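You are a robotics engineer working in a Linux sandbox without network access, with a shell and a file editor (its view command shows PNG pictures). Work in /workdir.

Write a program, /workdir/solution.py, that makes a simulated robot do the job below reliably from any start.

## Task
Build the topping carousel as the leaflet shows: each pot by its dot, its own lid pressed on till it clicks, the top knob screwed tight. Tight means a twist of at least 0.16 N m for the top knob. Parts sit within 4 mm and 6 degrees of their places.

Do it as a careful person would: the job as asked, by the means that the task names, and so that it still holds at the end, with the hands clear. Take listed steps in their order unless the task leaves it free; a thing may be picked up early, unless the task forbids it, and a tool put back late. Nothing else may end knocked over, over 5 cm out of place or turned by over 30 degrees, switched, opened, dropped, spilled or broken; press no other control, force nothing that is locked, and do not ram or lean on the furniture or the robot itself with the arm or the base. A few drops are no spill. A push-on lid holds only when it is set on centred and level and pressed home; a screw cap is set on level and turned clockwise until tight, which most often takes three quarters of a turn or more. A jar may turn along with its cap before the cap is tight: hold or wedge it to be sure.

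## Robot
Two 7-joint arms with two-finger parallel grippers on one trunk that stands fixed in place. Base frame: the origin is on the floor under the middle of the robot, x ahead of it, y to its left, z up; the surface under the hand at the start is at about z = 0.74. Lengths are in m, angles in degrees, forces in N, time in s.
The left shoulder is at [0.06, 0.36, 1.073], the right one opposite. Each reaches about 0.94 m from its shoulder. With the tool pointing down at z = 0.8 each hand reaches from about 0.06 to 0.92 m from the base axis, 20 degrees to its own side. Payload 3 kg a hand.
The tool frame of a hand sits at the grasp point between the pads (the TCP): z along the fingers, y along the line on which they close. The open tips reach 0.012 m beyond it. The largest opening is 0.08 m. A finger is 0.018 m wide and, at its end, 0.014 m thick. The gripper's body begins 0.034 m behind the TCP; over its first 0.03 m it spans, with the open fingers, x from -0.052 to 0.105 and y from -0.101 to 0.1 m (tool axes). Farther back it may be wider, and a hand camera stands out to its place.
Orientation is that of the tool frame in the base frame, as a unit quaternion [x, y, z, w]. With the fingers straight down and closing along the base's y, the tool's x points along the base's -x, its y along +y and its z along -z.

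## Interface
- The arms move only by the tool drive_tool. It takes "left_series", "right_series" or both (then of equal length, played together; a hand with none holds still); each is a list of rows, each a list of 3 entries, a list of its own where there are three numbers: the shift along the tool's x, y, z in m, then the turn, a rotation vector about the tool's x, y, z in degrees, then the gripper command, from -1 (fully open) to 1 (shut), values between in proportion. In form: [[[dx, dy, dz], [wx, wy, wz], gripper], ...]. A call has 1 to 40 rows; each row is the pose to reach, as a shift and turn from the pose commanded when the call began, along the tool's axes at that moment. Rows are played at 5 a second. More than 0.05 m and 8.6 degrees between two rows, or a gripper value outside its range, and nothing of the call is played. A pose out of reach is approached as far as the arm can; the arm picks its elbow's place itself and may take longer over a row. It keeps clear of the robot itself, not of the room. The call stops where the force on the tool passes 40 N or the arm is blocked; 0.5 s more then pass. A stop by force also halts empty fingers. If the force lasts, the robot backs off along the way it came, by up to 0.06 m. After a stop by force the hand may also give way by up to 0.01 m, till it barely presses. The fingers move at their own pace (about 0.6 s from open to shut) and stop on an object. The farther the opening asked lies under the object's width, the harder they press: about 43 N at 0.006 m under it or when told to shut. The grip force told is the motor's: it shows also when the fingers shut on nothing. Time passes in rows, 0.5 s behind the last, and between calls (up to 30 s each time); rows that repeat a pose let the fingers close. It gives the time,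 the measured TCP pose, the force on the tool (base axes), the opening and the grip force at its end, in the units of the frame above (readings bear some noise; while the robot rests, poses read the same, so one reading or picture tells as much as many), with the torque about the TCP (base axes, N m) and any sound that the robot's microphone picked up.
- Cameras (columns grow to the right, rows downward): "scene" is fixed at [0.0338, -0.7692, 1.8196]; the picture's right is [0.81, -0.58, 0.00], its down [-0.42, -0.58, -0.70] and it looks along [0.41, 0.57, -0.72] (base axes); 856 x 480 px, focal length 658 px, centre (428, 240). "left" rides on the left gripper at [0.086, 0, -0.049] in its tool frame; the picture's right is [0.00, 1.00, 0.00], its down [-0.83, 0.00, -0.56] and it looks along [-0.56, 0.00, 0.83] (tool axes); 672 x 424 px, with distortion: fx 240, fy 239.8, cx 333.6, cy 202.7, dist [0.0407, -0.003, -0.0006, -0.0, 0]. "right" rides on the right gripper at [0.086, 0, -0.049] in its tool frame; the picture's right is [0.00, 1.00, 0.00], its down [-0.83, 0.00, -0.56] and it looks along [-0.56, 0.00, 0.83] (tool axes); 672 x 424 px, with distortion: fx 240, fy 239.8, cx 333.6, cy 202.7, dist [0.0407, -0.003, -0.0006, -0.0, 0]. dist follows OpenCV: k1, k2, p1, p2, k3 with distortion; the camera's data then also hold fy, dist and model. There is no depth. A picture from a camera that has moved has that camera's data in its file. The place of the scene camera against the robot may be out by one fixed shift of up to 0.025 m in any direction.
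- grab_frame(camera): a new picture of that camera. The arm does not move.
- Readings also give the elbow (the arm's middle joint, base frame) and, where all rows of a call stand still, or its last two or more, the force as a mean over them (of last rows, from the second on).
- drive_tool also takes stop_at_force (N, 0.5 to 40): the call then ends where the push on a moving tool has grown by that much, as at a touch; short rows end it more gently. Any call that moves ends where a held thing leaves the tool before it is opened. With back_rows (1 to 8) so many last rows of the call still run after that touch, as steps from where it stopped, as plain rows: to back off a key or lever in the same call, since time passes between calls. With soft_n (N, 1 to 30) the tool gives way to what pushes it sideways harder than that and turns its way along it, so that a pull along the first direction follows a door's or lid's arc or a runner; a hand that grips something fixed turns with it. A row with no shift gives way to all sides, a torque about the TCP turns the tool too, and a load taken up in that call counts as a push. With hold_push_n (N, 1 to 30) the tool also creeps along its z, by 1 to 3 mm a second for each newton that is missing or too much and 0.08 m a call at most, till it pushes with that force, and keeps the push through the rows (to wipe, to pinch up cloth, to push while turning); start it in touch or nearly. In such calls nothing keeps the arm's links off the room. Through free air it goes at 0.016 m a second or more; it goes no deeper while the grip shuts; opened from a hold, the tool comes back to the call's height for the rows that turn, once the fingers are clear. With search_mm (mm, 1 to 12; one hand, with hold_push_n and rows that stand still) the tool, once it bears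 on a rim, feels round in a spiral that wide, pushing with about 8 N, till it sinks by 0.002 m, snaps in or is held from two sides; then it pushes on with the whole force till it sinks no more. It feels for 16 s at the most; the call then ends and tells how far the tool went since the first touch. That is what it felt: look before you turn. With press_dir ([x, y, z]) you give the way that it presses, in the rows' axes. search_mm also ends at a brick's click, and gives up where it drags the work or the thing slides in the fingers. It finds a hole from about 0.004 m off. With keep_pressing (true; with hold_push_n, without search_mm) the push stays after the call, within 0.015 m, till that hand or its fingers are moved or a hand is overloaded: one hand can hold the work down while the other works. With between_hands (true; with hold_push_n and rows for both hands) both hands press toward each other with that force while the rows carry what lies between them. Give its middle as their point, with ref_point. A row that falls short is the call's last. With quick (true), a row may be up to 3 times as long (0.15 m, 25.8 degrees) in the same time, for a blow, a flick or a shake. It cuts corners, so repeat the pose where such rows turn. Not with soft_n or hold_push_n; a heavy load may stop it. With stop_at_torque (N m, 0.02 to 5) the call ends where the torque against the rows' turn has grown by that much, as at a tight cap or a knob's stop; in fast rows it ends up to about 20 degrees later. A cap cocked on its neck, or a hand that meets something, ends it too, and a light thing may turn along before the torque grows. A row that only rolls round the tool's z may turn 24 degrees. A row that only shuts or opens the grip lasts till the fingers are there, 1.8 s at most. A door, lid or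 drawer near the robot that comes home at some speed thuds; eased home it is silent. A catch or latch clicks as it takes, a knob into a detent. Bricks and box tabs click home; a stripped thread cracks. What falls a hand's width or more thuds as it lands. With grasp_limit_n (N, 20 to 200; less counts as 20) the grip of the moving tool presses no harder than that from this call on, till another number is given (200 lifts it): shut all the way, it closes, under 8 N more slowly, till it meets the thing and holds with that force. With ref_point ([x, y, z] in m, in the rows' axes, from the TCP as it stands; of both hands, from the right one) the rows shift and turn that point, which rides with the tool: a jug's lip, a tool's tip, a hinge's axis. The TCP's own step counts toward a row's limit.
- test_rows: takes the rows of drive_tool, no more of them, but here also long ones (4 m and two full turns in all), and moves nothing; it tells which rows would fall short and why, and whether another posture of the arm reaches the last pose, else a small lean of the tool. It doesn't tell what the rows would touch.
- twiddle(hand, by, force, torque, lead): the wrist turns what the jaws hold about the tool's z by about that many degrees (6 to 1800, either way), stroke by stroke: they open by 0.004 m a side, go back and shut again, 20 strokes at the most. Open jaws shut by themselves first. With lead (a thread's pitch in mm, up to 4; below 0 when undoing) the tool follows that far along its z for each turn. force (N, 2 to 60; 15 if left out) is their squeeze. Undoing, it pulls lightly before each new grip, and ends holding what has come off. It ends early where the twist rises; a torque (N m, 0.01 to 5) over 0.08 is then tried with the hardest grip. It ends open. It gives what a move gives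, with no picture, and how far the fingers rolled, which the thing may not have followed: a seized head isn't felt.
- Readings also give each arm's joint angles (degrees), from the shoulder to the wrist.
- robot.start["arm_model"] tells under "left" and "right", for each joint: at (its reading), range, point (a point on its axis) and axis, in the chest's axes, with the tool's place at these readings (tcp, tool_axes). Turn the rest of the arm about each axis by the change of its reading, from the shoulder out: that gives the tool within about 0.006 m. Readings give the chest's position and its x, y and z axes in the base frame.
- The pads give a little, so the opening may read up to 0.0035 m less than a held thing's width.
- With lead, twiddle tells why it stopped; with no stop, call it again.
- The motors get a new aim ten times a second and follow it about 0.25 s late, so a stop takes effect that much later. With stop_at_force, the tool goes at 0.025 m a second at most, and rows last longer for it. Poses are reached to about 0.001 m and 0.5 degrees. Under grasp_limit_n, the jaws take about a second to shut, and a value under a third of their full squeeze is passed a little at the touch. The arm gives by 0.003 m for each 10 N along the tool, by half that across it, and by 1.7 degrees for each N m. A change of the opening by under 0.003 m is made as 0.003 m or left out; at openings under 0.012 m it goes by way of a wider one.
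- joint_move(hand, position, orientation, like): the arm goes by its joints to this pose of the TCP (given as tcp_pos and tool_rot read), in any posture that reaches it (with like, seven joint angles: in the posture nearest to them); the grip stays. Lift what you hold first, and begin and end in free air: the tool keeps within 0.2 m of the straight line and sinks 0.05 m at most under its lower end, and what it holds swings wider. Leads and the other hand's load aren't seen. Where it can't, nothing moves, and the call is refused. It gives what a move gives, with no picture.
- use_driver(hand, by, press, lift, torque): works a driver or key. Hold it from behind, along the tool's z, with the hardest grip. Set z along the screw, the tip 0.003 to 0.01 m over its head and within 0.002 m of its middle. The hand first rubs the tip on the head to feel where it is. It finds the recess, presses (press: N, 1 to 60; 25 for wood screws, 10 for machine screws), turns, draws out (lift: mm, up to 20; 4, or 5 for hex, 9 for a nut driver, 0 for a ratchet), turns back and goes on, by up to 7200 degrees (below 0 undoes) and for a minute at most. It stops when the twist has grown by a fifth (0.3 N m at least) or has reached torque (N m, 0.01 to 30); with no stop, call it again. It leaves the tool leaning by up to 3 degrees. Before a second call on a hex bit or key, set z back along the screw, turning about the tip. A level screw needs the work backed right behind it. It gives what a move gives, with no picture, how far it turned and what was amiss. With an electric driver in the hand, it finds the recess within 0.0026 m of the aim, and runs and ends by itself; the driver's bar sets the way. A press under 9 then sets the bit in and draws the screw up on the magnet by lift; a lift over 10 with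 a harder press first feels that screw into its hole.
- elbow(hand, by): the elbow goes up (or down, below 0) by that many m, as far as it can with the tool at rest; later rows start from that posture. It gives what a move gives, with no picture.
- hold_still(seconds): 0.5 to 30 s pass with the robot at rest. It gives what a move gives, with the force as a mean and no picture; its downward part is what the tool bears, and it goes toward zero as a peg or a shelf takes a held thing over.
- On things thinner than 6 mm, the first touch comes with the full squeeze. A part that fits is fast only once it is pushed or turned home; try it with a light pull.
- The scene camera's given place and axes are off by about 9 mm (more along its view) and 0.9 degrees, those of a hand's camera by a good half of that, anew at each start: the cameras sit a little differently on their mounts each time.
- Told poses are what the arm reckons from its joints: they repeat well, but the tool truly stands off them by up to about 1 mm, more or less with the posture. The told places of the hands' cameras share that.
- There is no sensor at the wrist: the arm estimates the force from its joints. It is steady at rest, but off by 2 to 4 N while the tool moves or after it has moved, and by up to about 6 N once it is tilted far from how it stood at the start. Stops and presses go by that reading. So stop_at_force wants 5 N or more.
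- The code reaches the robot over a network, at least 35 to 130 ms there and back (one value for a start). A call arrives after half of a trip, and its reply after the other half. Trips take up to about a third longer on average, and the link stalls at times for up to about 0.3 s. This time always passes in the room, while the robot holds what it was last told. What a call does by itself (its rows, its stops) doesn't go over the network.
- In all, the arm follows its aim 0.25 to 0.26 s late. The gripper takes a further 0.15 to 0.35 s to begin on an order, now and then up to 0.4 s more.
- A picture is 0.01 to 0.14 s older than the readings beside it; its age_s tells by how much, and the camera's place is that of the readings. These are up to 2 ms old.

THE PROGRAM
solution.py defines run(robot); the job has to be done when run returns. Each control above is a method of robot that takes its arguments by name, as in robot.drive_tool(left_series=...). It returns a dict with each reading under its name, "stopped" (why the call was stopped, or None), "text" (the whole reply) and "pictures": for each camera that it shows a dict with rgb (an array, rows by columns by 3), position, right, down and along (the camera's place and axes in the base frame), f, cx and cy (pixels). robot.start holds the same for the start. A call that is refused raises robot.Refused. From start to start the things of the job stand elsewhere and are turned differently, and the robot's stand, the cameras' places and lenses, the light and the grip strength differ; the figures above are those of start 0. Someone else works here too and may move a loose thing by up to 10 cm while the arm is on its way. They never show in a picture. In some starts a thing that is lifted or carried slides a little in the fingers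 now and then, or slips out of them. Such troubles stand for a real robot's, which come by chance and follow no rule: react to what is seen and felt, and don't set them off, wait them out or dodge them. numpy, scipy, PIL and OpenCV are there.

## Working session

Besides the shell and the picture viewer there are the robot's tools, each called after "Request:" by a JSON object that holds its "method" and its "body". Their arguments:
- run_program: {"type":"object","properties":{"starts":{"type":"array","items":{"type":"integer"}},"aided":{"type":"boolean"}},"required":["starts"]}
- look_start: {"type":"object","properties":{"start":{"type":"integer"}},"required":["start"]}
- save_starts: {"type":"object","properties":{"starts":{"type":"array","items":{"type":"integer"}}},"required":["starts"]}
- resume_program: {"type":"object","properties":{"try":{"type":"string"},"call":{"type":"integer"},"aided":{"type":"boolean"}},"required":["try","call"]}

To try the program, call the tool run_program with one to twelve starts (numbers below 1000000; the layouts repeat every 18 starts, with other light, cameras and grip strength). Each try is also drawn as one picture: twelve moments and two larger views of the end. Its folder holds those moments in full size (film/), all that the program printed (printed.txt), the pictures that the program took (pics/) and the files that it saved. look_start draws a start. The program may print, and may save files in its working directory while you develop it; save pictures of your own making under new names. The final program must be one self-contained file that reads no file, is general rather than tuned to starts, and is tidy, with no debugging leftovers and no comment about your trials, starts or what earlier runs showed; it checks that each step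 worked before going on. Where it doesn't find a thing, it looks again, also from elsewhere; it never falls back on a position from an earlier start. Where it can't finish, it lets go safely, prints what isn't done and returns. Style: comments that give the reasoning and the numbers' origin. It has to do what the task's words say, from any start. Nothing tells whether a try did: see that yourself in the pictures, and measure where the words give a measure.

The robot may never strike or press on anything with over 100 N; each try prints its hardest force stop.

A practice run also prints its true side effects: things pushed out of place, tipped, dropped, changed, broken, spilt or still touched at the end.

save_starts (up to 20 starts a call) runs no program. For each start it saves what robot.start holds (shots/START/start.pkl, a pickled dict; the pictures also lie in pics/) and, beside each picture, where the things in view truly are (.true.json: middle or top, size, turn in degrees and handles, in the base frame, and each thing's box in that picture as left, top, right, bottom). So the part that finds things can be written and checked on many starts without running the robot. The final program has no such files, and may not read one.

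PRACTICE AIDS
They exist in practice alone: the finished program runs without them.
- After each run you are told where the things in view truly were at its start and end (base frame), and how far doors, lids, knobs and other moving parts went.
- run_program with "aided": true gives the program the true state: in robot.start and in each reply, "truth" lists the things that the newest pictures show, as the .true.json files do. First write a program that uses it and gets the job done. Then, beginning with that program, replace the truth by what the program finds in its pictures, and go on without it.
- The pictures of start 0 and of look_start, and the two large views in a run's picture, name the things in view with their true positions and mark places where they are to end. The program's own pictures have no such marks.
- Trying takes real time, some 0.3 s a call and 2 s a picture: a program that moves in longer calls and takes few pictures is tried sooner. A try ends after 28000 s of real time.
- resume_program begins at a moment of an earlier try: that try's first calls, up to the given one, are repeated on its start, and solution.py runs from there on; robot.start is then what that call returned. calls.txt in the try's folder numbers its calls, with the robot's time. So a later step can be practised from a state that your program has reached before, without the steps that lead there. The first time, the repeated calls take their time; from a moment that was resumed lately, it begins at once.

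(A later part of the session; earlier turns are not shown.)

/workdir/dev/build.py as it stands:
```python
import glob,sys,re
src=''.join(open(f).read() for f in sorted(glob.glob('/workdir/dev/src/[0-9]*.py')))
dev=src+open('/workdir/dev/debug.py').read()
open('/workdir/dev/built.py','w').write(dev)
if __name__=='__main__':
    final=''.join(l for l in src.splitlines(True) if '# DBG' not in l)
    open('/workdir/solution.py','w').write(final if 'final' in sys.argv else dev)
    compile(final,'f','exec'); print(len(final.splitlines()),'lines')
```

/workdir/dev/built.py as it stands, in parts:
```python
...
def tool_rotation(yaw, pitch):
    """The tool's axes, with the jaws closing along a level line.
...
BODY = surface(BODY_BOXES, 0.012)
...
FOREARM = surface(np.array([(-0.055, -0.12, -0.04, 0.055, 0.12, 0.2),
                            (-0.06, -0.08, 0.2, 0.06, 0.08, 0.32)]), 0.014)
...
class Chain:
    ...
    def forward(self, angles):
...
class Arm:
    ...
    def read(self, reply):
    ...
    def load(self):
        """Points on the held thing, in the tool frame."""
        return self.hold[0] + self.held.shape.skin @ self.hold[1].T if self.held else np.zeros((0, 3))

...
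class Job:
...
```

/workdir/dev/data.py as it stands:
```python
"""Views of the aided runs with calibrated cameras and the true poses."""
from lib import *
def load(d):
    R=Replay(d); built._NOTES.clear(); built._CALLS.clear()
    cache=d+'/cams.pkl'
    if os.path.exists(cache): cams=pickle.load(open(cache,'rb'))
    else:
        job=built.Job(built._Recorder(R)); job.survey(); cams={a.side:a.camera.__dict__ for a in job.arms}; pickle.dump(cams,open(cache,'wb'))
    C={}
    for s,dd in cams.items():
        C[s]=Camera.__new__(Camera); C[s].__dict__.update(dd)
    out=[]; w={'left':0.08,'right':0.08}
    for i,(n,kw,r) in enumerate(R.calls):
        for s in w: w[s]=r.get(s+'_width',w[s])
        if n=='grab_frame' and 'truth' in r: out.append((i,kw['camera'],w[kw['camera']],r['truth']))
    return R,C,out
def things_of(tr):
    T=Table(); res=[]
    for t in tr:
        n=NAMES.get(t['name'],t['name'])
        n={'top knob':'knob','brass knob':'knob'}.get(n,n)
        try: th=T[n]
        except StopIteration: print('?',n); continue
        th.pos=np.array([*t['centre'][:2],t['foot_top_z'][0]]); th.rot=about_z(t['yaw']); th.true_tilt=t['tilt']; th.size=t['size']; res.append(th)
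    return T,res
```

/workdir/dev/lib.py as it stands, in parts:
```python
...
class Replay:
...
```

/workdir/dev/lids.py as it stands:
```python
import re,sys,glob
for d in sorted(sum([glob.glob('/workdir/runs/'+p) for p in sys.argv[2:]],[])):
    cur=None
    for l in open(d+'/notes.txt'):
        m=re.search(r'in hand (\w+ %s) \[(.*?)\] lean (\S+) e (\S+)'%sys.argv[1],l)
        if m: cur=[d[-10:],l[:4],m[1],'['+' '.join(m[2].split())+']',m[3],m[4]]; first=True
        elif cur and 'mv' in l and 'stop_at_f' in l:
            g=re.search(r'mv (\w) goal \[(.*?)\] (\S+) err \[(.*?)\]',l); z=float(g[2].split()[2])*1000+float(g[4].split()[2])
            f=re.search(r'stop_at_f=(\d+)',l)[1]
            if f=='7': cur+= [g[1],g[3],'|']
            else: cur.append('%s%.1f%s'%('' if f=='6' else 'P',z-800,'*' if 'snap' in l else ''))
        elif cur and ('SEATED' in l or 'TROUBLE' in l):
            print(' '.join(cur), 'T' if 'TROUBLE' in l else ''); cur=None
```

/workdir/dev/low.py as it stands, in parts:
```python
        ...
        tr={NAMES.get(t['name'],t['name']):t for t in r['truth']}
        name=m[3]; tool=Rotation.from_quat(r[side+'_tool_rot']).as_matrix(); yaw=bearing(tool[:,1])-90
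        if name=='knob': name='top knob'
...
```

```bash
cd /workdir/dev; python3 - <<'E'
s=open('low.py').read()
s=s.replace("name=m[3]; tool","r=dict(R.calls[i-1][2],truth=r['truth']); name=m[3]; tool")
open('low.py','w').write(s)
E
python3 low.py lid '023_*'; python3 low.py tier '023_*'; python3 low.py pot '023_*'
```

```text
023_start0 203 yellow lid not in truth
023_start0 206 yellow lid not in truth
023_start0 210 yellow lid not in truth
023_start0 214 yellow lid not in truth
023_start0 230 purple lid not in truth
023_start0 247 orange lid not in truth
023_start0 265 LOW green lid r yaw -160 [-0.6  1.3 36. ] tilt 0 in hand [  0.8  -0.3 -10.5] pot tilt 0
023_start0 280 LOW white lid r yaw -220 [-1.3  1.5 38. ] tilt 0 in hand [ 2.1  0.2 -9.5] pot tilt 0
023_start0 295 LOW red lid r yaw -270 [-0. -1. 37.] tilt 0 in hand [ 0.1  0.1 -8.7] pot tilt 0
023_start2 179 yellow lid not in truth
023_start2 182 yellow lid not in truth
023_start2 186 yellow lid not in truth
023_start2 202 purple lid not in truth
023_start2 205 purple lid not in truth
023_start2 209 purple lid not in truth
023_start2 244 orange lid not in truth
023_start2 260 LOW green lid r yaw -160 [-0.9  0.3 38. ] tilt 3 in hand [  1.2   0.5 -11. ] pot tilt 0
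023_start2 276 LOW white lid r yaw -220 [ 0.5 -2.2 35. ] tilt 0 in hand [ 0.3 -0.  -9.5] pot tilt 0
023_start2 292 LOW red lid r yaw -30 [ 0.  0. 37.] tilt 0 in hand [ -0.9   0.  -12.1] pot tilt 0
023_start4 209 yellow lid not in truth
023_start4 224 purple lid not in truth
023_start4 240 orange lid not in truth
023_start4 256 LOW green lid r yaw -160 [ 0.  0. 37.] tilt 0 in hand [-1.2  0.8 -9.6] pot tilt 0
023_start4 271 LOW white lid r yaw -220 [ 0.  0. 35.] tilt 0 in hand [-1.3  0.1 -8.3] pot tilt 0
023_start4 286 LOW red lid r yaw -270 [-2.  1. 37.] tilt 0 in hand [-0.4 -0.3 -9.2] pot tilt 0
023_start6 168 yellow lid not in truth
023_start6 187 purple lid not in truth
023_start6 202 orange lid not in truth
023_start6 232 LOW green lid l yaw -160 [ 0.3  0.9 38. ] tilt 0 in hand [-1.3  0.6 -9.4] pot tilt 0
023_start6 247 LOW white lid l yaw -160 [ 0.3  0.9 37. ] tilt 0 in hand [ -1.7   0.3 -10.2] pot tilt 0
023_start6 276 LOW red lid l yaw 50 [ 0.6 -0.8 36. ] tilt 0 in hand [-0.3 -0.6 -9. ] pot tilt 0
023_start6 279 MISSED red lid l yaw 50 [ 0.  0. 31.] tilt 0 in hand [-0.8  0.3 -9.1] pot tilt 0
023_start6 283 MISSED red lid l yaw 50 [ 1.4 -0.1 31. ] tilt 2 in hand [ 0.  -0.4 -8.6] pot tilt 0
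023_start0 328 LOW -93.0 -93.0 0 tool yaw -12.9
023_start0 332 DOWN -93.0 -93.0 0 tool yaw -12.9
023_start2 351 LOW -96.0 -93.0 0 tool yaw -22.5
023_start2 355 DOWN -96.0 -93.0 2 tool yaw -22.5
023_start4 319 LOW -88.0 -88.0 0 tool yaw -30.9
023_start4 323 DOWN -88.0 -88.0 0 tool yaw -30.9
023_start6 329 LOW -97.0 -97.0 0 tool yaw -123.2
023_start6 333 DOWN -97.0 -97.0 0 tool yaw -123.2
023_start0 114 LOW yellow pot l yaw 20 [-1.1 -0.5 25. ] tilt 0 in hand [ -0.5  -0.7 -13.7] pot tilt 0
023_start0 128 LOW purple pot l yaw -40 [-0.6 -1.5 25. ] tilt 0 in hand [ -0.    0.4 -12.7] pot tilt 0
023_start0 142 LOW orange pot l yaw -90 [-2.  -1.5 24. ] tilt 0 in hand [ -1.4   0.7 -14.7] pot tilt 0
023_start0 159 LOW green pot l yaw -150 [-0.7  0.6 24. ] tilt 0 in hand [ -1.5   0.  -12.6] pot tilt 0
023_start0 175 LOW white pot r yaw -220 [ 0.3  0.5 22. ] tilt 0 in hand [ -0.6   0.1 -12.6] pot tilt 0
023_start0 189 LOW red pot r yaw 90 [-2.  -0.5 23. ] tilt 0 in hand [  0.7   0.1 -14.3] pot tilt 0
023_start2 89 LOW yellow pot l yaw 20 [-2.4 -1.1 25. ] tilt 0 in hand [ -0.2  -0.2 -13.1] pot tilt 0
023_start2 103 LOW purple pot l yaw -40 [-1.9 -0.  25. ] tilt 1 in hand [ -0.2  -0.2 -12.3] pot tilt 0
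023_start2 118 LOW orange pot l yaw 30 [-1.8 -0.1 25. ] tilt 0 in hand [ -1.    0.  -14.5] pot tilt 0
023_start2 134 LOW green pot l yaw -150 [-1.7 -1.1 23. ] tilt 0 in hand [ -2.1  -0.3 -13. ] pot tilt 0
023_start2 151 LOW white pot r yaw -210 [-0.5 -0.  22. ] tilt 0 in hand [  1.6   0.  -14. ] pot tilt 0
023_start2 165 LOW red pot r yaw 90 [-0.  -0.5 23. ] tilt 0 in hand [  0.2   0.3 -13.2] pot tilt 0
023_start4 123 LOW yellow pot l yaw 20 [-0.2 -0.6 23. ] tilt 0 in hand [ -3.2  -0.9 -12.2] pot tilt 0
023_start4 137 LOW purple pot l yaw -40 [-0.7  0.1 23. ] tilt 0 in hand [ -0.8  -0.4 -12.3] pot tilt 0
023_start4 153 LOW orange pot r yaw 40 [ 0.5 -0.3 23. ] tilt 0 in hand [  1.2  -0.3 -13.6] pot tilt 0
023_start4 167 LOW green pot r yaw -160 [ 0.4 -1.1 22. ] tilt 1 in hand [ -1.6   0.2 -12.9] pot tilt 0
023_start4 181 LOW white pot r yaw -210 [ 1.1 -0.3 22. ] tilt 0 in hand [ -0.    0.2 -12.8] pot tilt 0
023_start4 195 LOW red pot r yaw -270 [-1.1  0.6 23. ] tilt 0 in hand [ -0.8   0.1 -14.4] pot tilt 0
023_start6 80 LOW yellow pot l yaw 40 [-0.4  1.4 23. ] tilt 0 in hand [ -0.3   0.6 -12.6] pot tilt 0
023_start6 94 LOW purple pot l yaw -40 [-1.5 -0.1 24. ] tilt 0 in hand [  0.    0.1 -11.8] pot tilt 0
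023_start6 109 LOW orange pot l yaw -100 [ 0.9  0.1 23. ] tilt 0 in hand [ -0.5   0.  -12. ] pot tilt 0
023_start6 124 LOW green pot l yaw -150 [-0.2  0.7 23. ] tilt 0 in hand [ -0.6   0.5 -12.2] pot tilt 0
023_start6 138 LOW white pot l yaw -90 [ 0.6  1.  23. ] tilt 0 in hand [  0.2   0.3 -11.7] pot tilt 0
023_start6 153 LOW red pot l yaw -30 [-0.3 -0.3 25. ] tilt 0 in hand [ -1.   -0.  -14.6] pot tilt 0
```

```bash
cd /workdir; for f in runs/019_*/notes.txt runs/021_*/notes.txt runs/023_*/notes.txt; do grep -H -B3 "slipped out" $f | grep -v "route\|TROUBLE" | cut -c1-260; grep -A60 "slipped out" $f | grep "fallen" | cut -c1-200; done
```

```text
runs/019_start8/notes.txt- 42   85.4     mv l goal [0.6446 0.8388 0.7573] -100/-40 err [ 0.1 -0.3  0.1] F [-1.6  1.  -1.2] w 0.0518 j [-24  58 -18  86 -56  17 -79]  
runs/019_start8/notes.txt- 43   87.9     mv l goal [0.6825 0.3013 0.9619] -100/-40 err [ -98.1  439.7 -154.8] F [-0.6  0.9 -0.8] w 0 j [ -9  40 -29 113 -69  14 -62]  stopped in row 7 (left hand): the held thing left the tool; the commanded pose is now the meas
 52  107.0 fallen ring [0.5949 0.7811 0.7392] [0. 0. 1.] tilt 0 m 0.536
runs/021_start0/notes.txt-132  311.8     mv l goal [ 0.5195 -0.0621  0.7781] -150/-0 err [-0.3  0.2  0.4] F [-1.9 -1.5 -0.1] w 0.0499 j [ 25  41  18 109 -21  34 -94]  
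runs/021_start0/notes.txt-133  314.9     mv l goal [0.6965 0.1722 0.8595] -150/0 err [   5.4 -158.2  -20.6] F [-1.3 -2.5 -1. ] w 0 j [  14   50   18   80  -18   53 -113]  stopped in row 12 (left hand): the held thing left the tool; the commanded pose is now th
143  335.9 fallen green pot [ 0.6967 -0.0403  0.7451] [0. 0. 1.] tilt 0 m 0.514
runs/021_start13/notes.txt-273  635.4     mv l goal [ 0.4367 -0.3581  0.7577] -220/-15 err [-0.2 -0.6 -1.1] F [-0.3 -0.7 -1.3] w 0.0548 j [  47   73   28   57  -44   45 -137]  
runs/021_start13/notes.txt-274  638.8     mv l goal [0.6433 0.0991 0.8751] -160/-15 err [-129.3 -328.5  -95.8] F [-0.5 -1.3 -0.8] w 0 j [  37   56   20   83  -43   39 -110]  stopped in row 9 (left hand): the held thing left the tool; the commanded pose is now 
--
runs/021_start13/notes.txt-336  789.2     mv l goal [0.8115 0.7264 0.7591] 20/20 err [ 0.1  0.2 -0.3] F [ 0.  -1.6 -1.8] w 0.0314 j [-27  73   1  54   2  33  -8]  
runs/021_start13/notes.txt-337  793.7     mv l goal [0.42   0.46   0.7721] -120/20 err [283.5 185.4   8.7] F [ 0.9 -0.6 -3.4] w 0 j [-53  54  30  93  -8  34 -75]  stopped in row 15 (left hand): the held thing left the tool; the commanded pose is now the measur
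284  663.8 fallen red lid [ 0.4759 -0.2611  0.7389] [0. 0. 1.] tilt 0 m 0.560
346  812.8 fallen knob [0.7282 0.6508 0.74  ] [ 0. -0.  1.] tilt 0 m 0.416
runs/021_start7/notes.txt-126  295.4     mv l goal [0.6801 0.1402 0.7782] -20/-0 err [-0.1  0.1 -0.2] F [-1.2  0.  -0.5] w 0.0505 j [  8  44  12 100 -14  37   8]  
runs/021_start7/notes.txt-127  298.2     mv l goal [0.6731 0.2865 0.8588] -80/0 err [  4.6 -91.  -21.7] F [-0.5  0.2 -0.5] w 0 j [ -6  36  22 106 -20  41 -30]  stopped in row 9 (left hand): the held thing left the tool; the commanded pose is now the measured o
136  316.3 fallen white pot [0.6813 0.1815 0.7504] [-0.0012  0.4432  0.8964] tilt 26 m 0.511
runs/021_start8/notes.txt- 86  192.7     mv l goal [0.6537 0.0884 0.7779] -40/-0 err [ 0.1  0.4 -0.3] F [-0.8  1.5  0.8] w 0.0503 j [  8  44  17 101 -20  37  -3]  
runs/021_start8/notes.txt- 87  195.5     mv l goal [0.6072 0.3466 0.8586] -40/0 err [ -49.5 -173.2  -37.7] F [-0.6  1.7 -0.1] w 0 j [ -3  24  22 130 -19  28  -6]  stopped in row 8 (left hand): the held thing left the tool; the commanded pose is now the measure
--
runs/021_start8/notes.txt-219  486.6     mv l goal [ 0.5706 -0.0765  0.7601] -150/-0 err [ 0.1 -0.2  0.4] F [-1.3  1.6 -1.2] w 0.0551 j [ 24  50  18  95 -22  39 -96]  
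runs/021_start8/notes.txt-220  490.6     mv l goal [0.6845 0.3892 0.875 ] -100/0 err [-255.4 -205.2 -102.3] F [-1.   0.6  1.8] w 0 j [ 12  19  10 152 -19  10 -72]  stopped in row 14 (left hand): the held thing left the tool; the commanded pose is now the measu
--
runs/021_start8/notes.txt-340  777.7     mv l goal [0.8182 0.7835 0.76  ] -140/-35 err [-0.2  0.1  0.3] F [-0.5  1.1  1.4] w 0.0311 j [ -35   80   10   47  -35   22 -147]  
runs/021_start8/notes.txt-341  780.3     mv l goal [0.42   0.54   0.7734] -40/-35 err [352.  215.    9.3] F [0.  1.7 0.8] w 0 j [ -24   62   -8   73  -39   18 -112]  stopped in row 8 (left hand): the held thing left the tool; the commanded pose is now the meas
 96  212.5 fallen purple pot [0.5742 0.1469 0.7393] [0. 0. 1.] tilt 0 m 0.331
229  510.0 fallen orange lid [0.4625 0.1192 0.7392] [ 0. -0.  1.] tilt 0 m 0.572
350  805.0 fallen knob [0.7937 0.7723 0.7399] [ 0. -0.  1.] tilt 0 m 0.407
runs/023_start2/notes.txt-225  469.4     mv l goal [ 0.5195 -0.2268  0.7599] -150/0 err [-0.7 -0.6 -0.4] F [1.9 1.3 1.4] w 0.0551 j [ 35  64  25  70 -29  52 -85]  
runs/023_start2/notes.txt-226  474.4     mv l goal [0.6542 0.2039 0.874 ] -100/0 err [-242.1 -102.3 -103.5] F [1.  1.9 0.6] w 0 j [ 16  23  15 146 -26  13 -45]  stopped in row 18 (left hand): the held thing left the tool; the commanded pose is now the measured
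--
runs/023_start2/notes.txt-314  686.8     mv r goal [0.3315 0.2481 0.7882] -60/-40 err [-0.1  0.   0.1] F [ 0.6  1.9 -0.8] w 0.0251 j [ 22  54  44 111  22  12  86]  
runs/023_start2/notes.txt-315  689.8     mv r goal [0.6482 0.1203 0.9921] -60/-40 err [-186.8   75.7 -148.7] F [-1.1  0.  -0.6] w 0 j [ 11  49  42 104  18  29  84]  stopped in row 9 (right hand): the held thing left the tool; the commanded pose is now the meas
235  493.2 fallen orange lid [0.3934 0.0463 0.7402] [0. 0. 1.] tilt 0 m 0.529
324  711.3 fallen spacer [0.4282 0.2077 0.74  ] [0. 0. 1.] tilt 0 m 0.399
runs/023_start4/notes.txt- 56  127.5     mv l goal [0.5709 0.5836 0.7577] -120/-40 err [ 0.1  0.1 -0.3] F [-0.6  0.8 -0.4] w 0.0533 j [ -21   34   -2  123 -115   24  -32]  
runs/023_start4/notes.txt- 57  131.2     mv l goal [0.5605 0.0457 0.9614] -120/-40 err [-151.7  410.4 -184.4] F [0.6 1.  0.6] w 0.0291 j [ -13   15    4  156 -119   36  -13]  stopped in row 11 (left hand): the held thing left the tool; the commanded pose is no
--
runs/023_start4/notes.txt- 88  210.4     mv l goal [0.5945 0.2887 0.7766] -120/-40 err [-0.   0.4  0.5] F [-0.2 -0.4  0.7] w 0.0338 j [  7  32   8 125 -80  43 -36]  
runs/023_start4/notes.txt- 89  212.3     mv l goal [0.5627 0.0469 0.9771] -120/-40 err [  29.3  225.5 -121. ] F [ 0.5  1.  -0.1] w 0 j [  6  20  11 129 -70  46 -46]  stopped in row 4 (left hand): the held thing left the tool; the commanded pose is now the meas
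 66  155.2 fallen ring [0.4652 0.5161 0.7391] [0. 0. 1.] tilt 0 m 0.292
 98  233.0 fallen turntable [0.5948 0.2867 0.7443] [0. 0. 1.] tilt 0 m 0.840
```

```bash
cd /workdir; grep -A32 "===== tier" runs/023_start2/notes.txt | cut -c1-230; grep "tier" runs/023_start2/notes.txt | tail -12 | cut -c1-200
```

```text
340  750.1 ===== tier 
340  750.1 grip tier (0.01, 'left', -20.0, 0.0, 0.0, -22.4)
340  750.1 route left cost 0.89 top 1.150 low 0.961 aside 0.00 n 18
341  755.9     mv l goal [0.33 0.47 1.15] 0/0 err [0.2 0.3 0.1] F [1.1 1.6 0.7] w 0.0413 j [-54 -55  23 149  19  84 -43]  
342  757.6 straighten left [-22.7, -49.9, 0.4, 149.5, 0.1, 80.4, -22.3]
342  757.6 route left cost 0.83 top 1.150 low 0.873 aside 0.00 n 13
343  761.7     mv l goal [0.7724 0.39   0.8475] -20/0 err [-0.2 -0.4  0.5] F [0.3 0.7 0.6] w 0.0413 j [ -9  45   8  86  -8  50 -18]  
344  761.7 confirm tier [0.7729 0.3902 0.7439] [ 0.5  0.3 -0.1] yaw 89.9 tilt 0.0 e 0.80 c 0.88
345  764.8     mv l goal [0.7729 0.3902 0.796 ] -20/0 err [ 0.  -0.4  0.2] F [0.6 1.3 2.8] w 0.0413 j [ -9  50   8  85  -8  46 -18] stop_at_f=7 
346  764.8 confirm tier [0.773  0.3902 0.7438] [ 0.2 -0.1 -0.2] yaw 89.9 tilt 0.0 e 0.70 c 0.84
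347  766.7     mv l goal [0.773  0.3902 0.7725] -20/0 err [ 0.1 -0.5  0.1] F [1.3 1.8 2. ] w 0.0413 j [ -8  53   7  84  -8  44 -18] stop_at_f=7 
348  768.5     mv l goal [0.773  0.3901 0.7725] -20/0 err [ 0.1 -0.4  0.1] F [1.5 1.7 1.8] w 0.025 j [ -8  53   7  84  -8  44 -18]  
348  768.5 route left cost 3.43 top 0.973 low 0.787 aside 0.00 n 15
349  773.5     mv l goal [0.6474 0.1197 0.9726] -22/0 err [-0.1  0.1  0.4] F [1.  0.6 0.5] w 0.0248 j [  8  21  15 106  -7  54   4]  
350  773.5 in hand tier [ 2.5  0.9 -0.1] lean 0.1 e 0.39
350  773.5 confirm turntable [0.6473 0.1199 0.776 ] [ 0.1  0.1 -0. ] yaw 87.4 tilt 0.0 e 0.54 c 0.93
350  773.5 dots [5. 0. 0. 0. 0. 0.]
351  775.3     mv l goal [0.6449 0.1199 0.9557] -22/0 err [0.2 0.1 0.3] F [ 1.5 -0.5  2. ] w 0.0248 j [  8  22  15 107  -7  52   5] stop_at_f=7 
352  775.3 LOW tier
353  779.8     mv l goal [0.6449 0.1199 0.9277] -22/0 err [ 0.9 -0.1  1.2] F [ 5.2  0.8 -0.4] w 0.0248 j [  7  25  17 108 -10  48   6] stop_at_f=6 
354  781.3     mv l goal [0.6451 0.1199 0.9097] -22/0 err [ 1.1 -0.   2.5] F [8.1 0.7 3. ] w 0.0248 j [  7  26  16 108 -10  46   6] stop_at_f=14 
355  782.9     mv l goal [0.6452 0.1199 0.9027] -22/0 err [ 1.6 -0.   1.9] F [8.9 1.9 3.5] w 0.0248 j [  7  27  16 108 -10  46   6] stop_at_f=6 
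356  782.9 DOWN tier
357  785.0     mv l goal [0.6455 0.1199 0.903 ] -22/0 err [-0.9 -0.2 -0.2] F [2.7 0.3 1. ] w 0.0408 j [  7  27  16 108 -10  46   6]  
358  786.3     mv l goal [0.6453 0.1199 0.978 ] -22/0 err [-0.6 -0.3 -0.2] F [1.4 2.7 1.4] w 0.0408 j [  6  21  18 106  -8  54   5]  
359  786.3 confirm turntable [0.6473 0.12   0.776 ] [-0.   0.1 -0. ] yaw 87.4 tilt 0.0 e 0.49 c 0.88
359  786.3 dots [3.2 0.  0.1 0.6 0.  0. ]
359  786.3 confirm tier [0.6475 0.1197 0.8753] [ 0.3 -0.3 -0.7] yaw 83.5 tilt 0.0 e 0.67 c 0.87
359  786.3 SEATED tier [ 0.3 -0.3 -0.7] tilt 0.0 turn 3.8
359  786.3 ===== knob 
359  786.3 grip knob (0.54, 'left', -130.0, 0.0, 0.0, -110.0)
359  786.3 route left cost 1.04 top 0.978 low 0.840 aside 0.00 n 17
360  792.3     mv l goal [0.6919 0.6713 0.831 ] -130/0 err [-1.  -0.4 -2.1] F [-0.7  0.5  0. ] w 0.0468 j [ -41   46   18   89  -17   48 -147]  
344  761.7 confirm tier [0.7729 0.3902 0.7439] [ 0.5  0.3 -0.1] yaw 89.9 tilt 0.0 e 0.80 c 0.88
346  764.8 confirm tier [0.773  0.3902 0.7438] [ 0.2 -0.1 -0.2] yaw 89.9 tilt 0.0 e 0.70 c 0.84
350  773.5 in hand tier [ 2.5  0.9 -0.1] lean 0.1 e 0.39
352  775.3 LOW tier
356  782.9 DOWN tier
359  786.3 confirm tier [0.6475 0.1197 0.8753] [ 0.3 -0.3 -0.7] yaw 83.5 tilt 0.0 e 0.67 c 0.87
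359  786.3 SEATED tier [ 0.3 -0.3 -0.7] tilt 0.0 turn 3.8
367  806.9 confirm tier [0.6472 0.119  0.8747] [ 0.1 -0.6 -1.3] yaw 83.6 tilt 0.0 e 0.61 c 0.86
376  986.8 confirm tier [0.6473 0.1188 0.8749] [ 0.1 -0.2  0.2] yaw 83.6 tilt 0.0 e 0.76 c 0.81
376  986.8 SEATED tier [ 0.4 -1.1 -1.1] tilt 0.0 turn 3.6
385 1011.7 confirm tier [0.6475 0.1176 0.876 ] [-0.7  1.   1. ] yaw 83.6 tilt 0.0 e 0.72 c 0.59
405 1054.6 confirm tier [0.6469 0.1183 0.877 ] [ 0.2 -1.3  1.1] yaw 84.5 tilt 0.0 e 0.57 c 0.47
```

```bash
cd /workdir; python3 dev/lids.py lid '019_*' '021_*' '023_*' | awk -F'|' '{n=split($2,a," "); if (n>2) print}'; grep -A22 "in hand red lid" runs/023_start6/notes.txt | cut -c1-220;  grep -A22 "in hand yellow lid" runs/023_start0/notes.txt | cut -c1-220
```

```text
019_start5 172  purple lid [-1.7 0.3 0.8] 1.2 0.48 l -40/0 | 33.1 35.3 28.5 P25.4* 
021_start0 196  yellow lid [0.1 0.1 0.3] 1.1 0.62 r 40/0 | 36.6 37.6 38.9 37.7 39.4 37.0 40.8 39.9 39.8 T
021_start0 249  yellow lid [0.6 -0.1 1.1] 1.0 0.56 r 30/0 | 34.5 36.1 30.6 P27.2* 
021_start0 269  purple lid [1. 0.3 -0.5] -0.2 0.43 r -40/-0 | 37.0 35.5 39.5 38.2 39.0 36.0 39.3 39.4 38.9 T
021_start0 323  purple lid [1.6 0. 0.2] 1.1 0.48 r -40/-0 | 36.3 37.7 30.3 P26.8* 
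021_start0 362  green lid [-1.1 -0.3 0.8] 1.3 0.42 r 200/-15 | 39.2 31.9 P27.9* 
021_start0 394  red lid [-0.9 0.1 -0.3] 0.4 0.53 r 80/-0 | 35.5 37.1 29.1 P26.7* 
021_start1 219  yellow lid [-1. 0.1 1.] 1.9 0.60 l 20/0 | 37.8 33.6 32.2 P27.1* 
21_start13 189  orange lid [-0.7 -0.2 0.4] 1.1 0.54 l -100/0 | 35.3 32.2 P31.3 P31.1 T
021_start3 202  orange lid [-1.3 0.2 -0.4] 1.2 0.48 l -100/15 | 38.1 32.9 P28.9* 
023_start0 202  yellow lid [-0. 0.4 1.1] 1.7 0.57 r 40/-0 | 35.1 35.1 38.8 29.6 P27.2* 
023_start2 178  yellow lid [-0.4 -0.3 0.7] 0.5 0.53 r 40/-0 | 35.9 33.6 31.4 P23.8* 
023_start2 201  purple lid [0. 0. -0.4] 0.0 0.50 r -40/0 | 35.4 35.4 31.1 P26.3* 
023_start6 275  red lid [-1.6 0.2 0.6] 1.2 0.46 l 50/0 | 36.6 36.6 30.1 P26.2* 
275  627.5 in hand red lid [-1.6  0.2  0.6] lean 1.2 e 0.46
275  627.5 confirm turntable [0.6669 0.2752 0.776 ] [-0.6  0.2  0. ] yaw 84.0 tilt 0.0 e 0.55 c 0.85
275  627.5 dots [2. 0. 0. 0. 0. 0.]
275  627.5 confirm red pot [0.6574 0.1892 0.7804] [-0.3  0.9 -0.1] yaw 7.3 tilt 0.0 e 0.65 c 0.86
276  629.9     mv l goal [0.6583 0.19   0.847 ] 50/0 err [ 0.4 -0.4  0. ] F [0.6 0.4 0.2] w 0.0545 j [-18  37  36 110 -31  43  86] stop_at_f=7 
277  629.9 LOW red lid
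278  632.7     mv l goal [0.6583 0.1899 0.8243] 50/0 err [-0.  -0.4 12.3] F [0.  1.1 0.1] w 0.0545 j [-17  38  35 110 -32  42  86] stop_at_f=6 stopped in row 10 (left hand): touch
279  633.6     mv l goal [0.6583 0.1899 0.8416] 50/0 err [ 0.4 -0.5  0.5] F [1.4 1.3 0.2] w 0.0545 j [-18  37  35 110 -31  42  86]  
280  633.6 MISSED red lid
281  634.7     mv l goal [0.6594 0.1914 0.843 ] 50/0 err [ 0.4 -0.3 -0.2] F [-0.1  0.3 -0.4] w 0.0545 j [-18  37  35 110 -31  43  86]  
282  636.9     mv l goal [0.6595 0.1913 0.8243] 50/0 err [-0.6 -0.9 12.3] F [0.4 0.5 0.6] w 0.0545 j [-17  38  35 110 -32  42  86] stop_at_f=6 stopped in row 8 (left hand): touch
283  637.9     mv l goal [0.6595 0.1913 0.8416] 50/0 err [ 0.2 -0.1 -0. ] F [ 0.8  1.3 -1.1] w 0.0545 j [-17  37  35 110 -31  42  86]  
284  637.9 MISSED red lid
285  639.1     mv l goal [0.6571 0.1886 0.843 ] 50/0 err [ 0.4 -0.5 -0.3] F [0.7 0.5 0.6] w 0.0545 j [-17  37  35 110 -31  42  86]  
286  642.4     mv l goal [0.6571 0.1885 0.8243] 50/0 err [ 0.6 -0.6  5.8] F [1.2 1.2 3.7] w 0.0545 j [-16  38  34 110 -32  41  86] stop_at_f=6 stopped in row 13 (left hand): touch
287  646.6     mv l goal [0.6571 0.1885 0.8123] 50/0 err [ 1.3 -0.8 13.9] F [0.8 1.  2.8] w 0.0545 j [-16  39  33 110 -32  41  86] stop_at_f=22 heard: snap|stopped in row 18 (left hand): touch
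288  648.1     mv l goal [0.6571 0.1885 0.8262] 50/0 err [-0.2  0.1 -1. ] F [1.8 0.7 0.6] w 0.0705 j [-16  39  33 110 -32  41  86]  
289  649.5     mv l goal [0.6571 0.1885 0.9011] 50/0 err [-0.   0.3 -1.3] F [0.5 0.2 0.8] w 0.0705 j [-18  30  37 110 -25  48  82]  
290  649.5 confirm turntable [0.6676 0.2752 0.776 ] [ 0.7 -0.   0. ] yaw 83.1 tilt 0.0 e 0.63 c 0.90
290  649.5 dots [4.4 0.  0.  0.  0.  0. ]
290  649.5 confirm red lid [0.6573 0.19   0.8112] [ 0.5  0.6 -1.5] yaw -60.6 tilt 0.7 e 0.62 c 0.88
290  649.5 SEATED red lid [ 0.5  0.6 -1.5] tilt 0.7 turn 0.0
290  649.5 ===== spacer 
202  459.1 in hand yellow lid [-0.   0.4  1.1] lean 1.7 e 0.57
202  459.1 confirm turntable [0.6228 0.1289 0.776 ] [-0.2  1.6  0. ] yaw 88.9 tilt 0.0 e 0.57 c 0.75
202  459.1 dots [1. 0. 0. 0. 0. 0.]
202  459.1 confirm yellow pot [0.5459 0.0868 0.7799] [-1.2 -0.1 -0.6] yaw 59.6 tilt 0.0 e 0.64 c 0.89
203  461.4     mv r goal [0.5461 0.0864 0.846 ] 40/-0 err [ 0.5 -0.4  0. ] F [0.6 1.3 0.5] w 0.0544 j [ 40  36   2 102  -2  42   4] stop_at_f=7 
204  461.4 LOW yellow lid
205  464.4     mv r goal [0.5462 0.0864 0.8233] 40/-0 err [ 0.6  0.8 11.8] F [-0.4 -0.7 -0.9] w 0.0544 j [ 40  37   2 101  -2  42   4] stop_at_f=6 stopped in row 11 (right hand): touch
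206  465.4     mv r goal [0.5462 0.0864 0.8401] 40/-0 err [ 0.2  0.3 -0. ] F [-0.2  1.2 -2.9] w 0.0544 j [ 40  37   2 102  -2  42   4]  
207  465.4 MISSED yellow lid
208  466.5     mv r goal [0.5475 0.0876 0.842 ] 40/-0 err [ 0.3 -0.8  0. ] F [-0.7  1.7 -3.2] w 0.0544 j [ 40  36   2 101  -2  42   4]  
209  468.6     mv r goal [0.5475 0.0875 0.8233] 40/-0 err [ 0.2  0.  11.8] F [ 0.1  0.7 -0.3] w 0.0544 j [ 40  37   2 101  -2  42   4] stop_at_f=6 stopped in row 7 (right hand): touch
210  469.6     mv r goal [0.5475 0.0875 0.8401] 40/-0 err [0.4 0.  0.1] F [-0.3  1.4 -1.3] w 0.0544 j [ 40  37   2 101  -2  42   4]  
211  469.6 MISSED yellow lid
212  470.9     mv r goal [0.5447 0.0853 0.842 ] 40/-0 err [-0.3  0.   0.2] F [-0.4  1.1 -0.6] w 0.0544 j [ 40  36   2 102  -2  42   4]  
213  472.8     mv r goal [0.5447 0.0853 0.8233] 40/-0 err [ 1.   0.4 15.5] F [-0.8  0.2 -1.3] w 0.0544 j [ 40  36   2 102  -3  41   4] stop_at_f=6 stopped in row 7 (right hand): touch
214  473.7     mv r goal [0.5447 0.0853 0.8438] 40/-0 err [-0.2  0.2  0.3] F [ 0.   1.1 -2.6] w 0.0544 j [ 40  36   3 102  -2  42   4]  
215  473.7 MISSED yellow lid
216  475.0     mv r goal [0.545  0.0878 0.842 ] 40/-0 err [-0.1  0.1  0. ] F [-0.4  0.7 -1. ] w 0.0544 j [ 40  36   3 101  -2  42   4]  
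217  478.1     mv r goal [0.545  0.0878 0.8233] 40/-0 err [0.8 0.3 6.3] F [0.3 0.3 1.3] w 0.0544 j [ 40  38   3 101  -2  41   4] stop_at_f=6 stopped in row 12 (right hand): touch
218  481.6     mv r goal [0.545  0.0878 0.8113] 40/-0 err [-0.1  0.5 15.9] F [-0.3 -0.8  2.2] w 0.0544 j [ 40  38   2 101  -3  41   5] stop_at_f=22 heard: snap|stopped in row 15 (right hand): touch
219  483.2     mv r goal [0.545  0.0878 0.8272] 40/-0 err [ 0.2  0.6 -0.9] F [ 0.6  0.6 -2. ] w 0.0703 j [ 40  38   3 101  -2  41   4]  
220  484.6     mv r goal [0.545  0.0879 0.9021] 40/-0 err [ 0.1 -0.  -0.7] F [ 0.8  1.3 -1.9] w 0.0703 j [ 40  30   4 102  -2  48   4]  
221  484.6 confirm turntable [0.6235 0.1291 0.776 ] [0.7 0.2 0. ] yaw 87.7 tilt 0.0 e 0.64 c 0.86
```

```bash
cd /workdir/dev; cat sub.py; cat > t9.py <<'E'
from lib import *
R=Replay('/workdir/runs/023_start2')
job=Job(R); L,Rr=job.arms
print(L.chain.shoulder, Rr.chain.shoulder)
lj=R.calls[299][2]['left_joint angles']; print(lj, R.calls[299][2]['left_tcp_pos'])
t,tool,P,A=L.chain.forward(np.radians([lj])); print(P[0].round(3))
for i in (298,299,302):
    j=R.calls[i][2]['right_joint angles']
    t,tool,joints,axes=Rr.chain.forward(np.radians([j]))
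    back = axes[:, 4] * Rr.chain.sense
    wrist = np.stack([np.cross(axes[:, 5], back), axes[:, 5], back], 1)
    pts=np.hstack([t[:,None]+BODY@tool.transpose(0,2,1), joints[:, 4:5] + FOREARM @ wrist])[0]
    print(i,j,joints[0,3:].round(3))
    d=np.hypot(*(pts[:,:2]-L.chain.shoulder[:2]).T); print(' shoulder axis',d.min(),pts[d.argmin()])
    hand=np.array(R.calls[i][2]['left_tcp_pos'])+BODY@tool_rotation(0,0).T
    D=np.linalg.norm(pts[:,None]-hand[None],axis=2); k=np.unravel_index(D.argmin(),D.shape); print(' hand',D.min(),pts[k[0]],hand[k[1]])
E
python3 t9.py; grep -h "would meet\|short by" ../runs/02[13]_*/notes.txt | cut -c1-300
```

```text
def sub(f,a,b):
    f='/workdir/dev/src/'+{'1':'10_head','2':'20_shapes','3':'30_vision','4':'40_arm','5':'50_table','6':'60_job'}[str(f)]+'.py'
    s=open(f).read(); assert s.count(a)==1,(f,a,s.count(a)); open(f,'w').write(s.replace(a,b))
[0.0601 0.3601 1.073 ] [ 0.0601 -0.3599  1.073 ]
[-30.9, -51.2, 6.4, 150.5, 5.2, 80.3, -27.6] [0.3272, 0.4692, 1.1461]
[[ 0.06   0.36   1.073]
 [ 0.06   0.36   1.073]
 [-0.151  0.234  1.271]
 [-0.102  0.252  1.335]
 [ 0.248  0.428  1.353]
 [ 0.248  0.428  1.353]
 [ 0.327  0.469  1.246]]
298 [55.9, 50.5, 18.2, 73.4, -37.1, 88.7, -30.2] [[ 0.203 -0.102  1.214]
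 [ 0.313  0.251  1.081]
 [ 0.313  0.251  1.081]
 [ 0.355  0.268  0.95 ]]
 shoulder axis 0.13965221569457048 [0.1938 0.3196 1.068 ]
 hand 0.07004564563798875 [0.3665 0.3367 1.1176] [0.3589 0.367  1.1803]
299 [58.2, 49.5, 18.6, 76.3, -42.1, 86.2, -35.1] [[ 0.191 -0.099  1.219]
 [ 0.278  0.256  1.075]
 [ 0.278  0.256  1.075]
 [ 0.326  0.278  0.947]]
 shoulder axis 0.1059425426296879 [0.1543 0.3116 1.052 ]
 hand 0.06011504706909034 [0.3777 0.3287 1.1379] [0.3592 0.3672 1.1801]
302 [28.0, 54.2, 62.9, 93.3, -81.9, 91.9, -47.1] [[ 0.271 -0.164  1.227]
 [ 0.244  0.212  1.119]
 [ 0.244  0.212  1.119]
 [ 0.287  0.263  0.998]]
 shoulder axis 0.10163077789491014 [0.1556 0.3254 1.0994]
 hand 0.058785054944309426 [0.2985 0.3083 1.2015] [0.2952 0.367  1.2022]
 51  131.9     mv l goal [0.7041 0.5457 0.8369] 80/-40 err [15.1  4.7 39.1] F [-0.1 -2.5  0.2] w 0.0679 j [-10  74 -19  27  14 112  -9]  left hand out of reach, approached as far as the arm can: row 1 (row 1: the arm is stretched; short by 0.003 m and 6.0 degrees)
 53  134.1     mv l goal [0.7192 0.5504 0.96  ] 11/-32 err [ -1.6  -0.  -52.7] F [ 0.3 -1.2  1.9] w 0.08 j [-11  72 -17  27  12 114  -8]  left hand out of reach, approached as far as the arm can: row 2 (row 2: the arm is stretched; short by 0.011 m and 0.0 degrees)
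300  650.0     mv r goal [0.3289 0.249  0.863 ] 140/-40 err [ 31.4 -21.2   5. ] F [0.3 2.4 1. ] w 0.0406 j [ 58  50  19  76 -42  86 -35]  right hand out of reach, approached as far as the arm can: row 2 (row 2: the arm would meet the other arm; short by 0.007 m and 3.0 degrees)
303  657.6     mv r goal [0.3289 0.249  0.863 ] 190/-40 err [ 15.5 -10.6  57.5] F [ 0.5  1.2 -0.6] w 0.0406 j [ 28  54  63  93 -82  92 -47]  right hand out of reach, approached as far as the arm can: row 8 (row 8: the arm would meet the other arm; short by 0.01 m and 6.0 degrees)
```

```bash
cd /workdir/dev; grep -h "twiddle" ../runs/023_start2/notes.txt | cut -c1-300; python3 - <<'E'
import pickle
s,c=pickle.load(open('/workdir/runs/023_start2/calls.pkl','rb'))
for x in c:
    if x[0]=='twiddle': print(x[2]['text'][-700:]); print('--')
E
grep -h "SEATED knob\|in hand knob" ../runs/02[13]_*/notes.txt; grep -h "in hand t" ../runs/02[13]_*/notes.txt;  grep -h "in hand .* bottle" ../runs/02[13]_*/notes.txt
```

```text
371  864.8 twiddle [0.6474 0.1198 0.9276] 720 None None
372  917.5 twiddle [0.6475 0.1194 0.9253] 720 None None
373  972.3 twiddle [0.6476 0.1198 0.9253] 720 None None
374  985.5 twiddle [0.6477 0.1198 0.9258] 2 the twist at the wrist rose to the torque asked for None
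 1.5, 2.1]
left_mean force: [1.57, 1.58, 1.99]
left_torque: [-0.15, 0.09, -0.02]
left_width: 0.0488
left_grasp_force: 0.0
left_joint angles: [0.6, 26.4, 23.7, 106.7, -13.1, 50.1, -79.8]
left_elbow: [0.2679, 0.325, 1.3221]
right_tcp_pos: [0.3312, -0.5502, 1.1502]
right_tool_rot: [0.172, 0.985, 0.0, -0.001]
right_contact_force: [-0.3, 2.3, 0.6]
right_mean force: [-0.27, 2.28, 0.58]
right_torque: [-0.28, -0.02, 0.01]
right_width: 0.016
right_grasp_force: 0.2
right_joint angles: [-33.0, -41.8, -1.5, 144.8, -1.1, 77.1, -14.1]
right_elbow: [-0.066, -0.2809, 1.3631]
chest position: [0.0, -0.0001, 1.073]
chest axes: [[1.0, 0.0, 0.0], [0.0, 1.0, 0.0], [0.0, 0.0, 1.0]]
fingers rolled: 720.0
strokes: 6
--
1, 1.9, 1.5]
left_mean force: [1.11, 1.98, 1.44]
left_torque: [-0.31, 0.24, 0.14]
left_width: 0.0493
left_grasp_force: 0.0
left_joint angles: [0.6, 26.9, 23.6, 106.1, -12.6, 50.9, -80.3]
left_elbow: [0.27, 0.325, 1.3211]
right_tcp_pos: [0.3312, -0.5502, 1.1502]
right_tool_rot: [0.172, 0.985, 0.0, -0.001]
right_contact_force: [-0.8, 1.5, 0.0]
right_mean force: [-0.87, 1.46, -0.06]
right_torque: [-0.17, -0.07, 0.01]
right_width: 0.016
right_grasp_force: 0.1
right_joint angles: [-33.0, -41.8, -1.6, 144.8, -1.1, 77.1, -14.1]
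right_elbow: [-0.066, -0.2809, 1.3631]
chest position: [0.0, -0.0001, 1.073]
chest axes: [[1.0, 0.0, 0.0], [0.0, 1.0, 0.0], [0.0, 0.0, 1.0]]
fingers rolled: 720.0
strokes: 6
--
0.6, 0.8, 1.5]
left_mean force: [0.67, 0.84, 1.49]
left_torque: [0.01, 0.06, 0.22]
left_width: 0.0481
left_grasp_force: 0.0
left_joint angles: [0.5, 26.8, 23.6, 106.2, -12.3, 50.6, -81.0]
left_elbow: [0.27, 0.325, 1.3211]
right_tcp_pos: [0.3312, -0.5502, 1.1502]
right_tool_rot: [0.172, 0.985, 0.0, -0.001]
right_contact_force: [-0.2, 1.6, -0.7]
right_mean force: [-0.17, 1.62, -0.67]
right_torque: [-0.06, 0.02, 0.16]
right_width: 0.016
right_grasp_force: 0.1
right_joint angles: [-32.9, -41.8, -1.6, 144.8, -1.2, 77.1, -14.0]
right_elbow: [-0.067, -0.281, 1.3631]
chest position: [0.0, -0.0001, 1.073]
chest axes: [[1.0, 0.0, 0.0], [0.0, 1.0, 0.0], [0.0, 0.0, 1.0]]
fingers rolled: 720.0
strokes: 6
--
e: [-0.09, 0.17, 0.14]
left_width: 0.0481
left_grasp_force: 0.1
left_joint angles: [-0.5, 26.8, 24.7, 106.6, -13.1, 50.1, -87.5]
left_elbow: [0.27, 0.3271, 1.321]
right_tcp_pos: [0.3312, -0.5503, 1.1502]
right_tool_rot: [0.172, 0.985, 0.0, -0.001]
right_contact_force: [-0.2, 1.5, -0.7]
right_mean force: [-0.25, 1.47, -0.68]
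right_torque: [-0.08, 0.01, 0.15]
right_width: 0.016
right_grasp_force: 0.0
right_joint angles: [-32.9, -41.8, -1.6, 144.8, -1.2, 77.1, -14.0]
right_elbow: [-0.067, -0.281, 1.3631]
chest position: [0.0, -0.0001, 1.073]
chest axes: [[1.0, 0.0, 0.0], [0.0, 1.0, 0.0], [0.0, 0.0, 1.0]]
fingers rolled: 2.0
strokes: 2
stopped: the twist at the wrist rose to the torque asked for
--
446  980.0 in hand knob [ 1.2  0.1 -0.8] lean 0.6 e 0.43
453 1159.3 SEATED knob [ 1.6  0.1 -0. ] tilt 0.0 turn 0.0
401  898.7 in hand knob [ 1.4 -0.3 -1.4] lean 0.9 e 0.50
408 1062.0 SEATED knob [-0.1  0.2  1.5] tilt 0.0 turn 0.0
346  812.8 SEATED knob [  72.   467.3 -166. ] tilt 0.0 turn 0.0
368  877.7 in hand knob [ 0.4 -0.4 -0.5] lean 1.4 e 0.58
376 1056.5 SEATED knob [0.4 0.3 0.9] tilt 0.0 turn 0.0
311  709.3 in hand knob [ 1.4 -0.  -1.7] lean 1.3 e 0.42
319  888.4 SEATED knob [0.5 1.3 1.4] tilt 0.0 turn 0.0
350  857.3 SEATED knob [-217.3  243.  -166. ] tilt 0.0 turn 0.0
358  879.9 in hand knob [ 0.8  0.3 -1.4] lean 1.4 e 0.53
366 1066.9 SEATED knob [-0.7 -0.1  1.2] tilt 0.0 turn 0.0
350  805.0 SEATED knob [ 111.2  469.4 -166.1] tilt 0.0 turn 0.0
371  875.4 in hand knob [ 1.1  0.4 -0.2] lean 0.2 e 0.51
379 1054.6 SEATED knob [-0.7 -0.1  0.4] tilt 0.0 turn 0.0
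344  761.5 in hand knob [ 0.7  0.7 -0.6] lean 1.4 e 0.46
352  940.3 SEATED knob [ 1.4  0.  -0.5] tilt 0.0 turn 0.0
367  806.9 in hand knob [ 1.  -0.4 -0.6] lean 0.4 e 0.55
376  986.8 SEATED knob [0.1 0.4 1.7] tilt 0.0 turn 0.0
335  757.6 in hand knob [ 1.4  0.4 -0.9] lean 1.6 e 0.49
343  928.9 SEATED knob [0.1 0.2 1.5] tilt 0.0 turn 0.0
345  797.2 in hand knob [ 0.9  0.2 -1.1] lean 1.1 e 0.53
354  985.7 SEATED knob [-0.3 -0.9  0.6] tilt 0.0 turn 0.0
 77  190.9 in hand turntable [-0.1  0.5 -0.4] lean -0.5 e 0.75
431  946.7 in hand tier [ 0.4 -0.6  0.1] lean -1.0 e 0.58
 59  141.3 in hand turntable [ 0.5  0.1 -0.1] lean 0.0 e 0.81
372  829.0 in hand tier [ 0.7  0.3 -0.3] lean -0.0 e 0.60
 60  140.6 in hand turntable [ 0.1 -0.1  0.2] lean -0.3 e 0.78
323  763.1 in hand tier [ 0.2  0.2 -0.1] lean -0.4 e 0.59
 59  132.8 in hand turntable [-0.4  0.3 -0.1] lean -0.3 e 0.79
296  677.5 in hand tier [ 0.6  0.5 -0.2] lean -0.4 e 0.62
 60  151.3 in hand turntable [-0.1  0.5  0. ] lean -0.1 e 0.80
323  787.4 in hand tier [-1.4  0.2  0.2] lean -0.3 e 0.36
 59  137.3 in hand turntable [ 0.2 -0.1 -4.3] lean -0.1 e 0.79
326  748.5 in hand tier [-0.1 -0.  -0.1] lean -0.8 e 0.58
 97  245.4 in hand turntable [ 0.3  0.7 -0.3] lean -0.4 e 0.79
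327  728.1 in hand tier [ 0.5 -0.3 -0.3] lean -0.4 e 0.62
 72  166.1 in hand turntable [-0.  -0.1  0.1] lean -0.3 e 0.80
350  773.5 in hand tier [ 2.5  0.9 -0.1] lean 0.1 e 0.39
106  274.2 in hand turntable [-0.1  0.9  0.1] lean -0.1 e 0.81
318  726.8 in hand tier [ 0.   0.7 -0.6] lean -0.3 e 0.54
 62  151.5 in hand turntable [-0.2 -0.1  0.1] lean -0.4 e 0.83
328  764.6 in hand tier [-0.  -0.   0.2] lean -0.6 e 0.63
462 1183.1 in hand green bottle [ 3.3 -0.7  0.4] lean -1.6 e 0.62
480 1225.3 in hand red bottle [2.1 0.2 0.1] lean -1.5 e 0.59
416 1082.1 in hand green bottle [0.9 0.  0.9] lean -2.7 e 0.61
429 1108.9 in hand red bottle [ 0.6 -0.4 -1. ] lean -1.9 e 0.57
387 1082.7 in hand green bottle [ 0.9 -0.5  0.6] lean -1.4 e 0.66
401 1115.8 in hand red bottle [0.9 0.2 0.7] lean -1.5 e 0.55
340  948.0 in hand green bottle [0.2 0.1 0.8] lean -1.4 e 0.55
353  976.9 in hand red bottle [ 1.5 -0.1  1.2] lean -2.1 e 0.65
375 1087.2 in hand green bottle [0.9 0.6 0.7] lean -2.4 e 0.50
389 1117.0 in hand red bottle [ 0.9 -0.1  0.4] lean -0.9 e 0.51
387 1072.8 in hand green bottle [1.7 0.6 0.9] lean -1.5 e 0.60
402 1101.8 in hand red bottle [ 0.4 -0.1  1.7] lean -3.0 e 0.53
361  964.9 in hand green bottle [ 2.2 -0.7  0.2] lean -1.1 e 0.58
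381 1008.3 in hand red bottle [ 1.7  0.3 -0.2] lean -1.3 e 0.57
385 1011.7 in hand green bottle [ 2.4 -0.4  0.5] lean -1.5 e 0.61
405 1054.6 in hand red bottle [0.8 0.  0.3] lean -1.1 e 0.57
352  954.2 in hand green bottle [3.  1.3 0.4] lean -1.8 e 0.55
368  995.2 in hand red bottle [2.7 0.1 0.4] lean -1.8 e 0.58
362 1002.2 in hand green bottle [1.8 0.1 1. ] lean -2.4 e 0.62
376 1032.9 in hand red bottle [1.5 0.1 0.8] lean -2.7 e 0.63
```

```bash
cd /workdir/dev; grep -h " twiddle" ../runs/02[13]_*/notes.txt | cut -c1-90 | awk '{print $1,$2,$6,$7,$8,$9,$10,$11}' | paste - - - - | head -20
```

```text
449 1039.3 0.9296] 720 None None  	450 1094.3 0.9285] 720 None None  	451 1157.8 0.9268] 676 the twist at the	404 946.9 0.9299] 720 None None  
405 999.9 0.9268] 720 None None  	406 1060.6 0.9259] 677 the twist at the	371 934.4 0.9285] 720 None None  	372 988.0 0.9258] 720 None None  
373 1042.0 0.9241] 720 None None  	374 1055.1 0.9243] 2 the twist at the	314 767.0 0.9281] 720 None None  	315 820.5 0.9247] 720 None None  
316 873.9 0.9233] 720 None None  	317 887.1 0.9234] 2 the twist at the	361 940.3 0.9303] 720 None None  	362 996.1 0.9272] 720 None None  
363 1051.2 0.9249] 720 None None  	364 1065.5 0.9252] 2 the twist at the	374 932.2 0.9292] 720 None None  	375 986.0 0.9261] 720 None None  
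376 1039.6 0.9241] 720 None None  	377 1053.3 0.9244] 2 the twist at the	348 820.2 0.93 ] 720 None None 	349 874.7 0.9278] 720 None None  
350 938.7 0.9263] 676 the twist at the	371 864.8 0.9276] 720 None None  	372 917.5 0.9253] 720 None None  	373 972.3 0.9253] 720 None None  
374 985.5 0.9258] 2 the twist at the	339 814.7 0.9286] 720 None None  	340 867.5 0.9272] 720 None None  	341 927.3 0.9269] 692 the twist at the
350 862.0 0.9291] 720 None None  	351 918.3 0.9274] 720 None None  	352 984.2 0.9262] 676 the twist at the	
```

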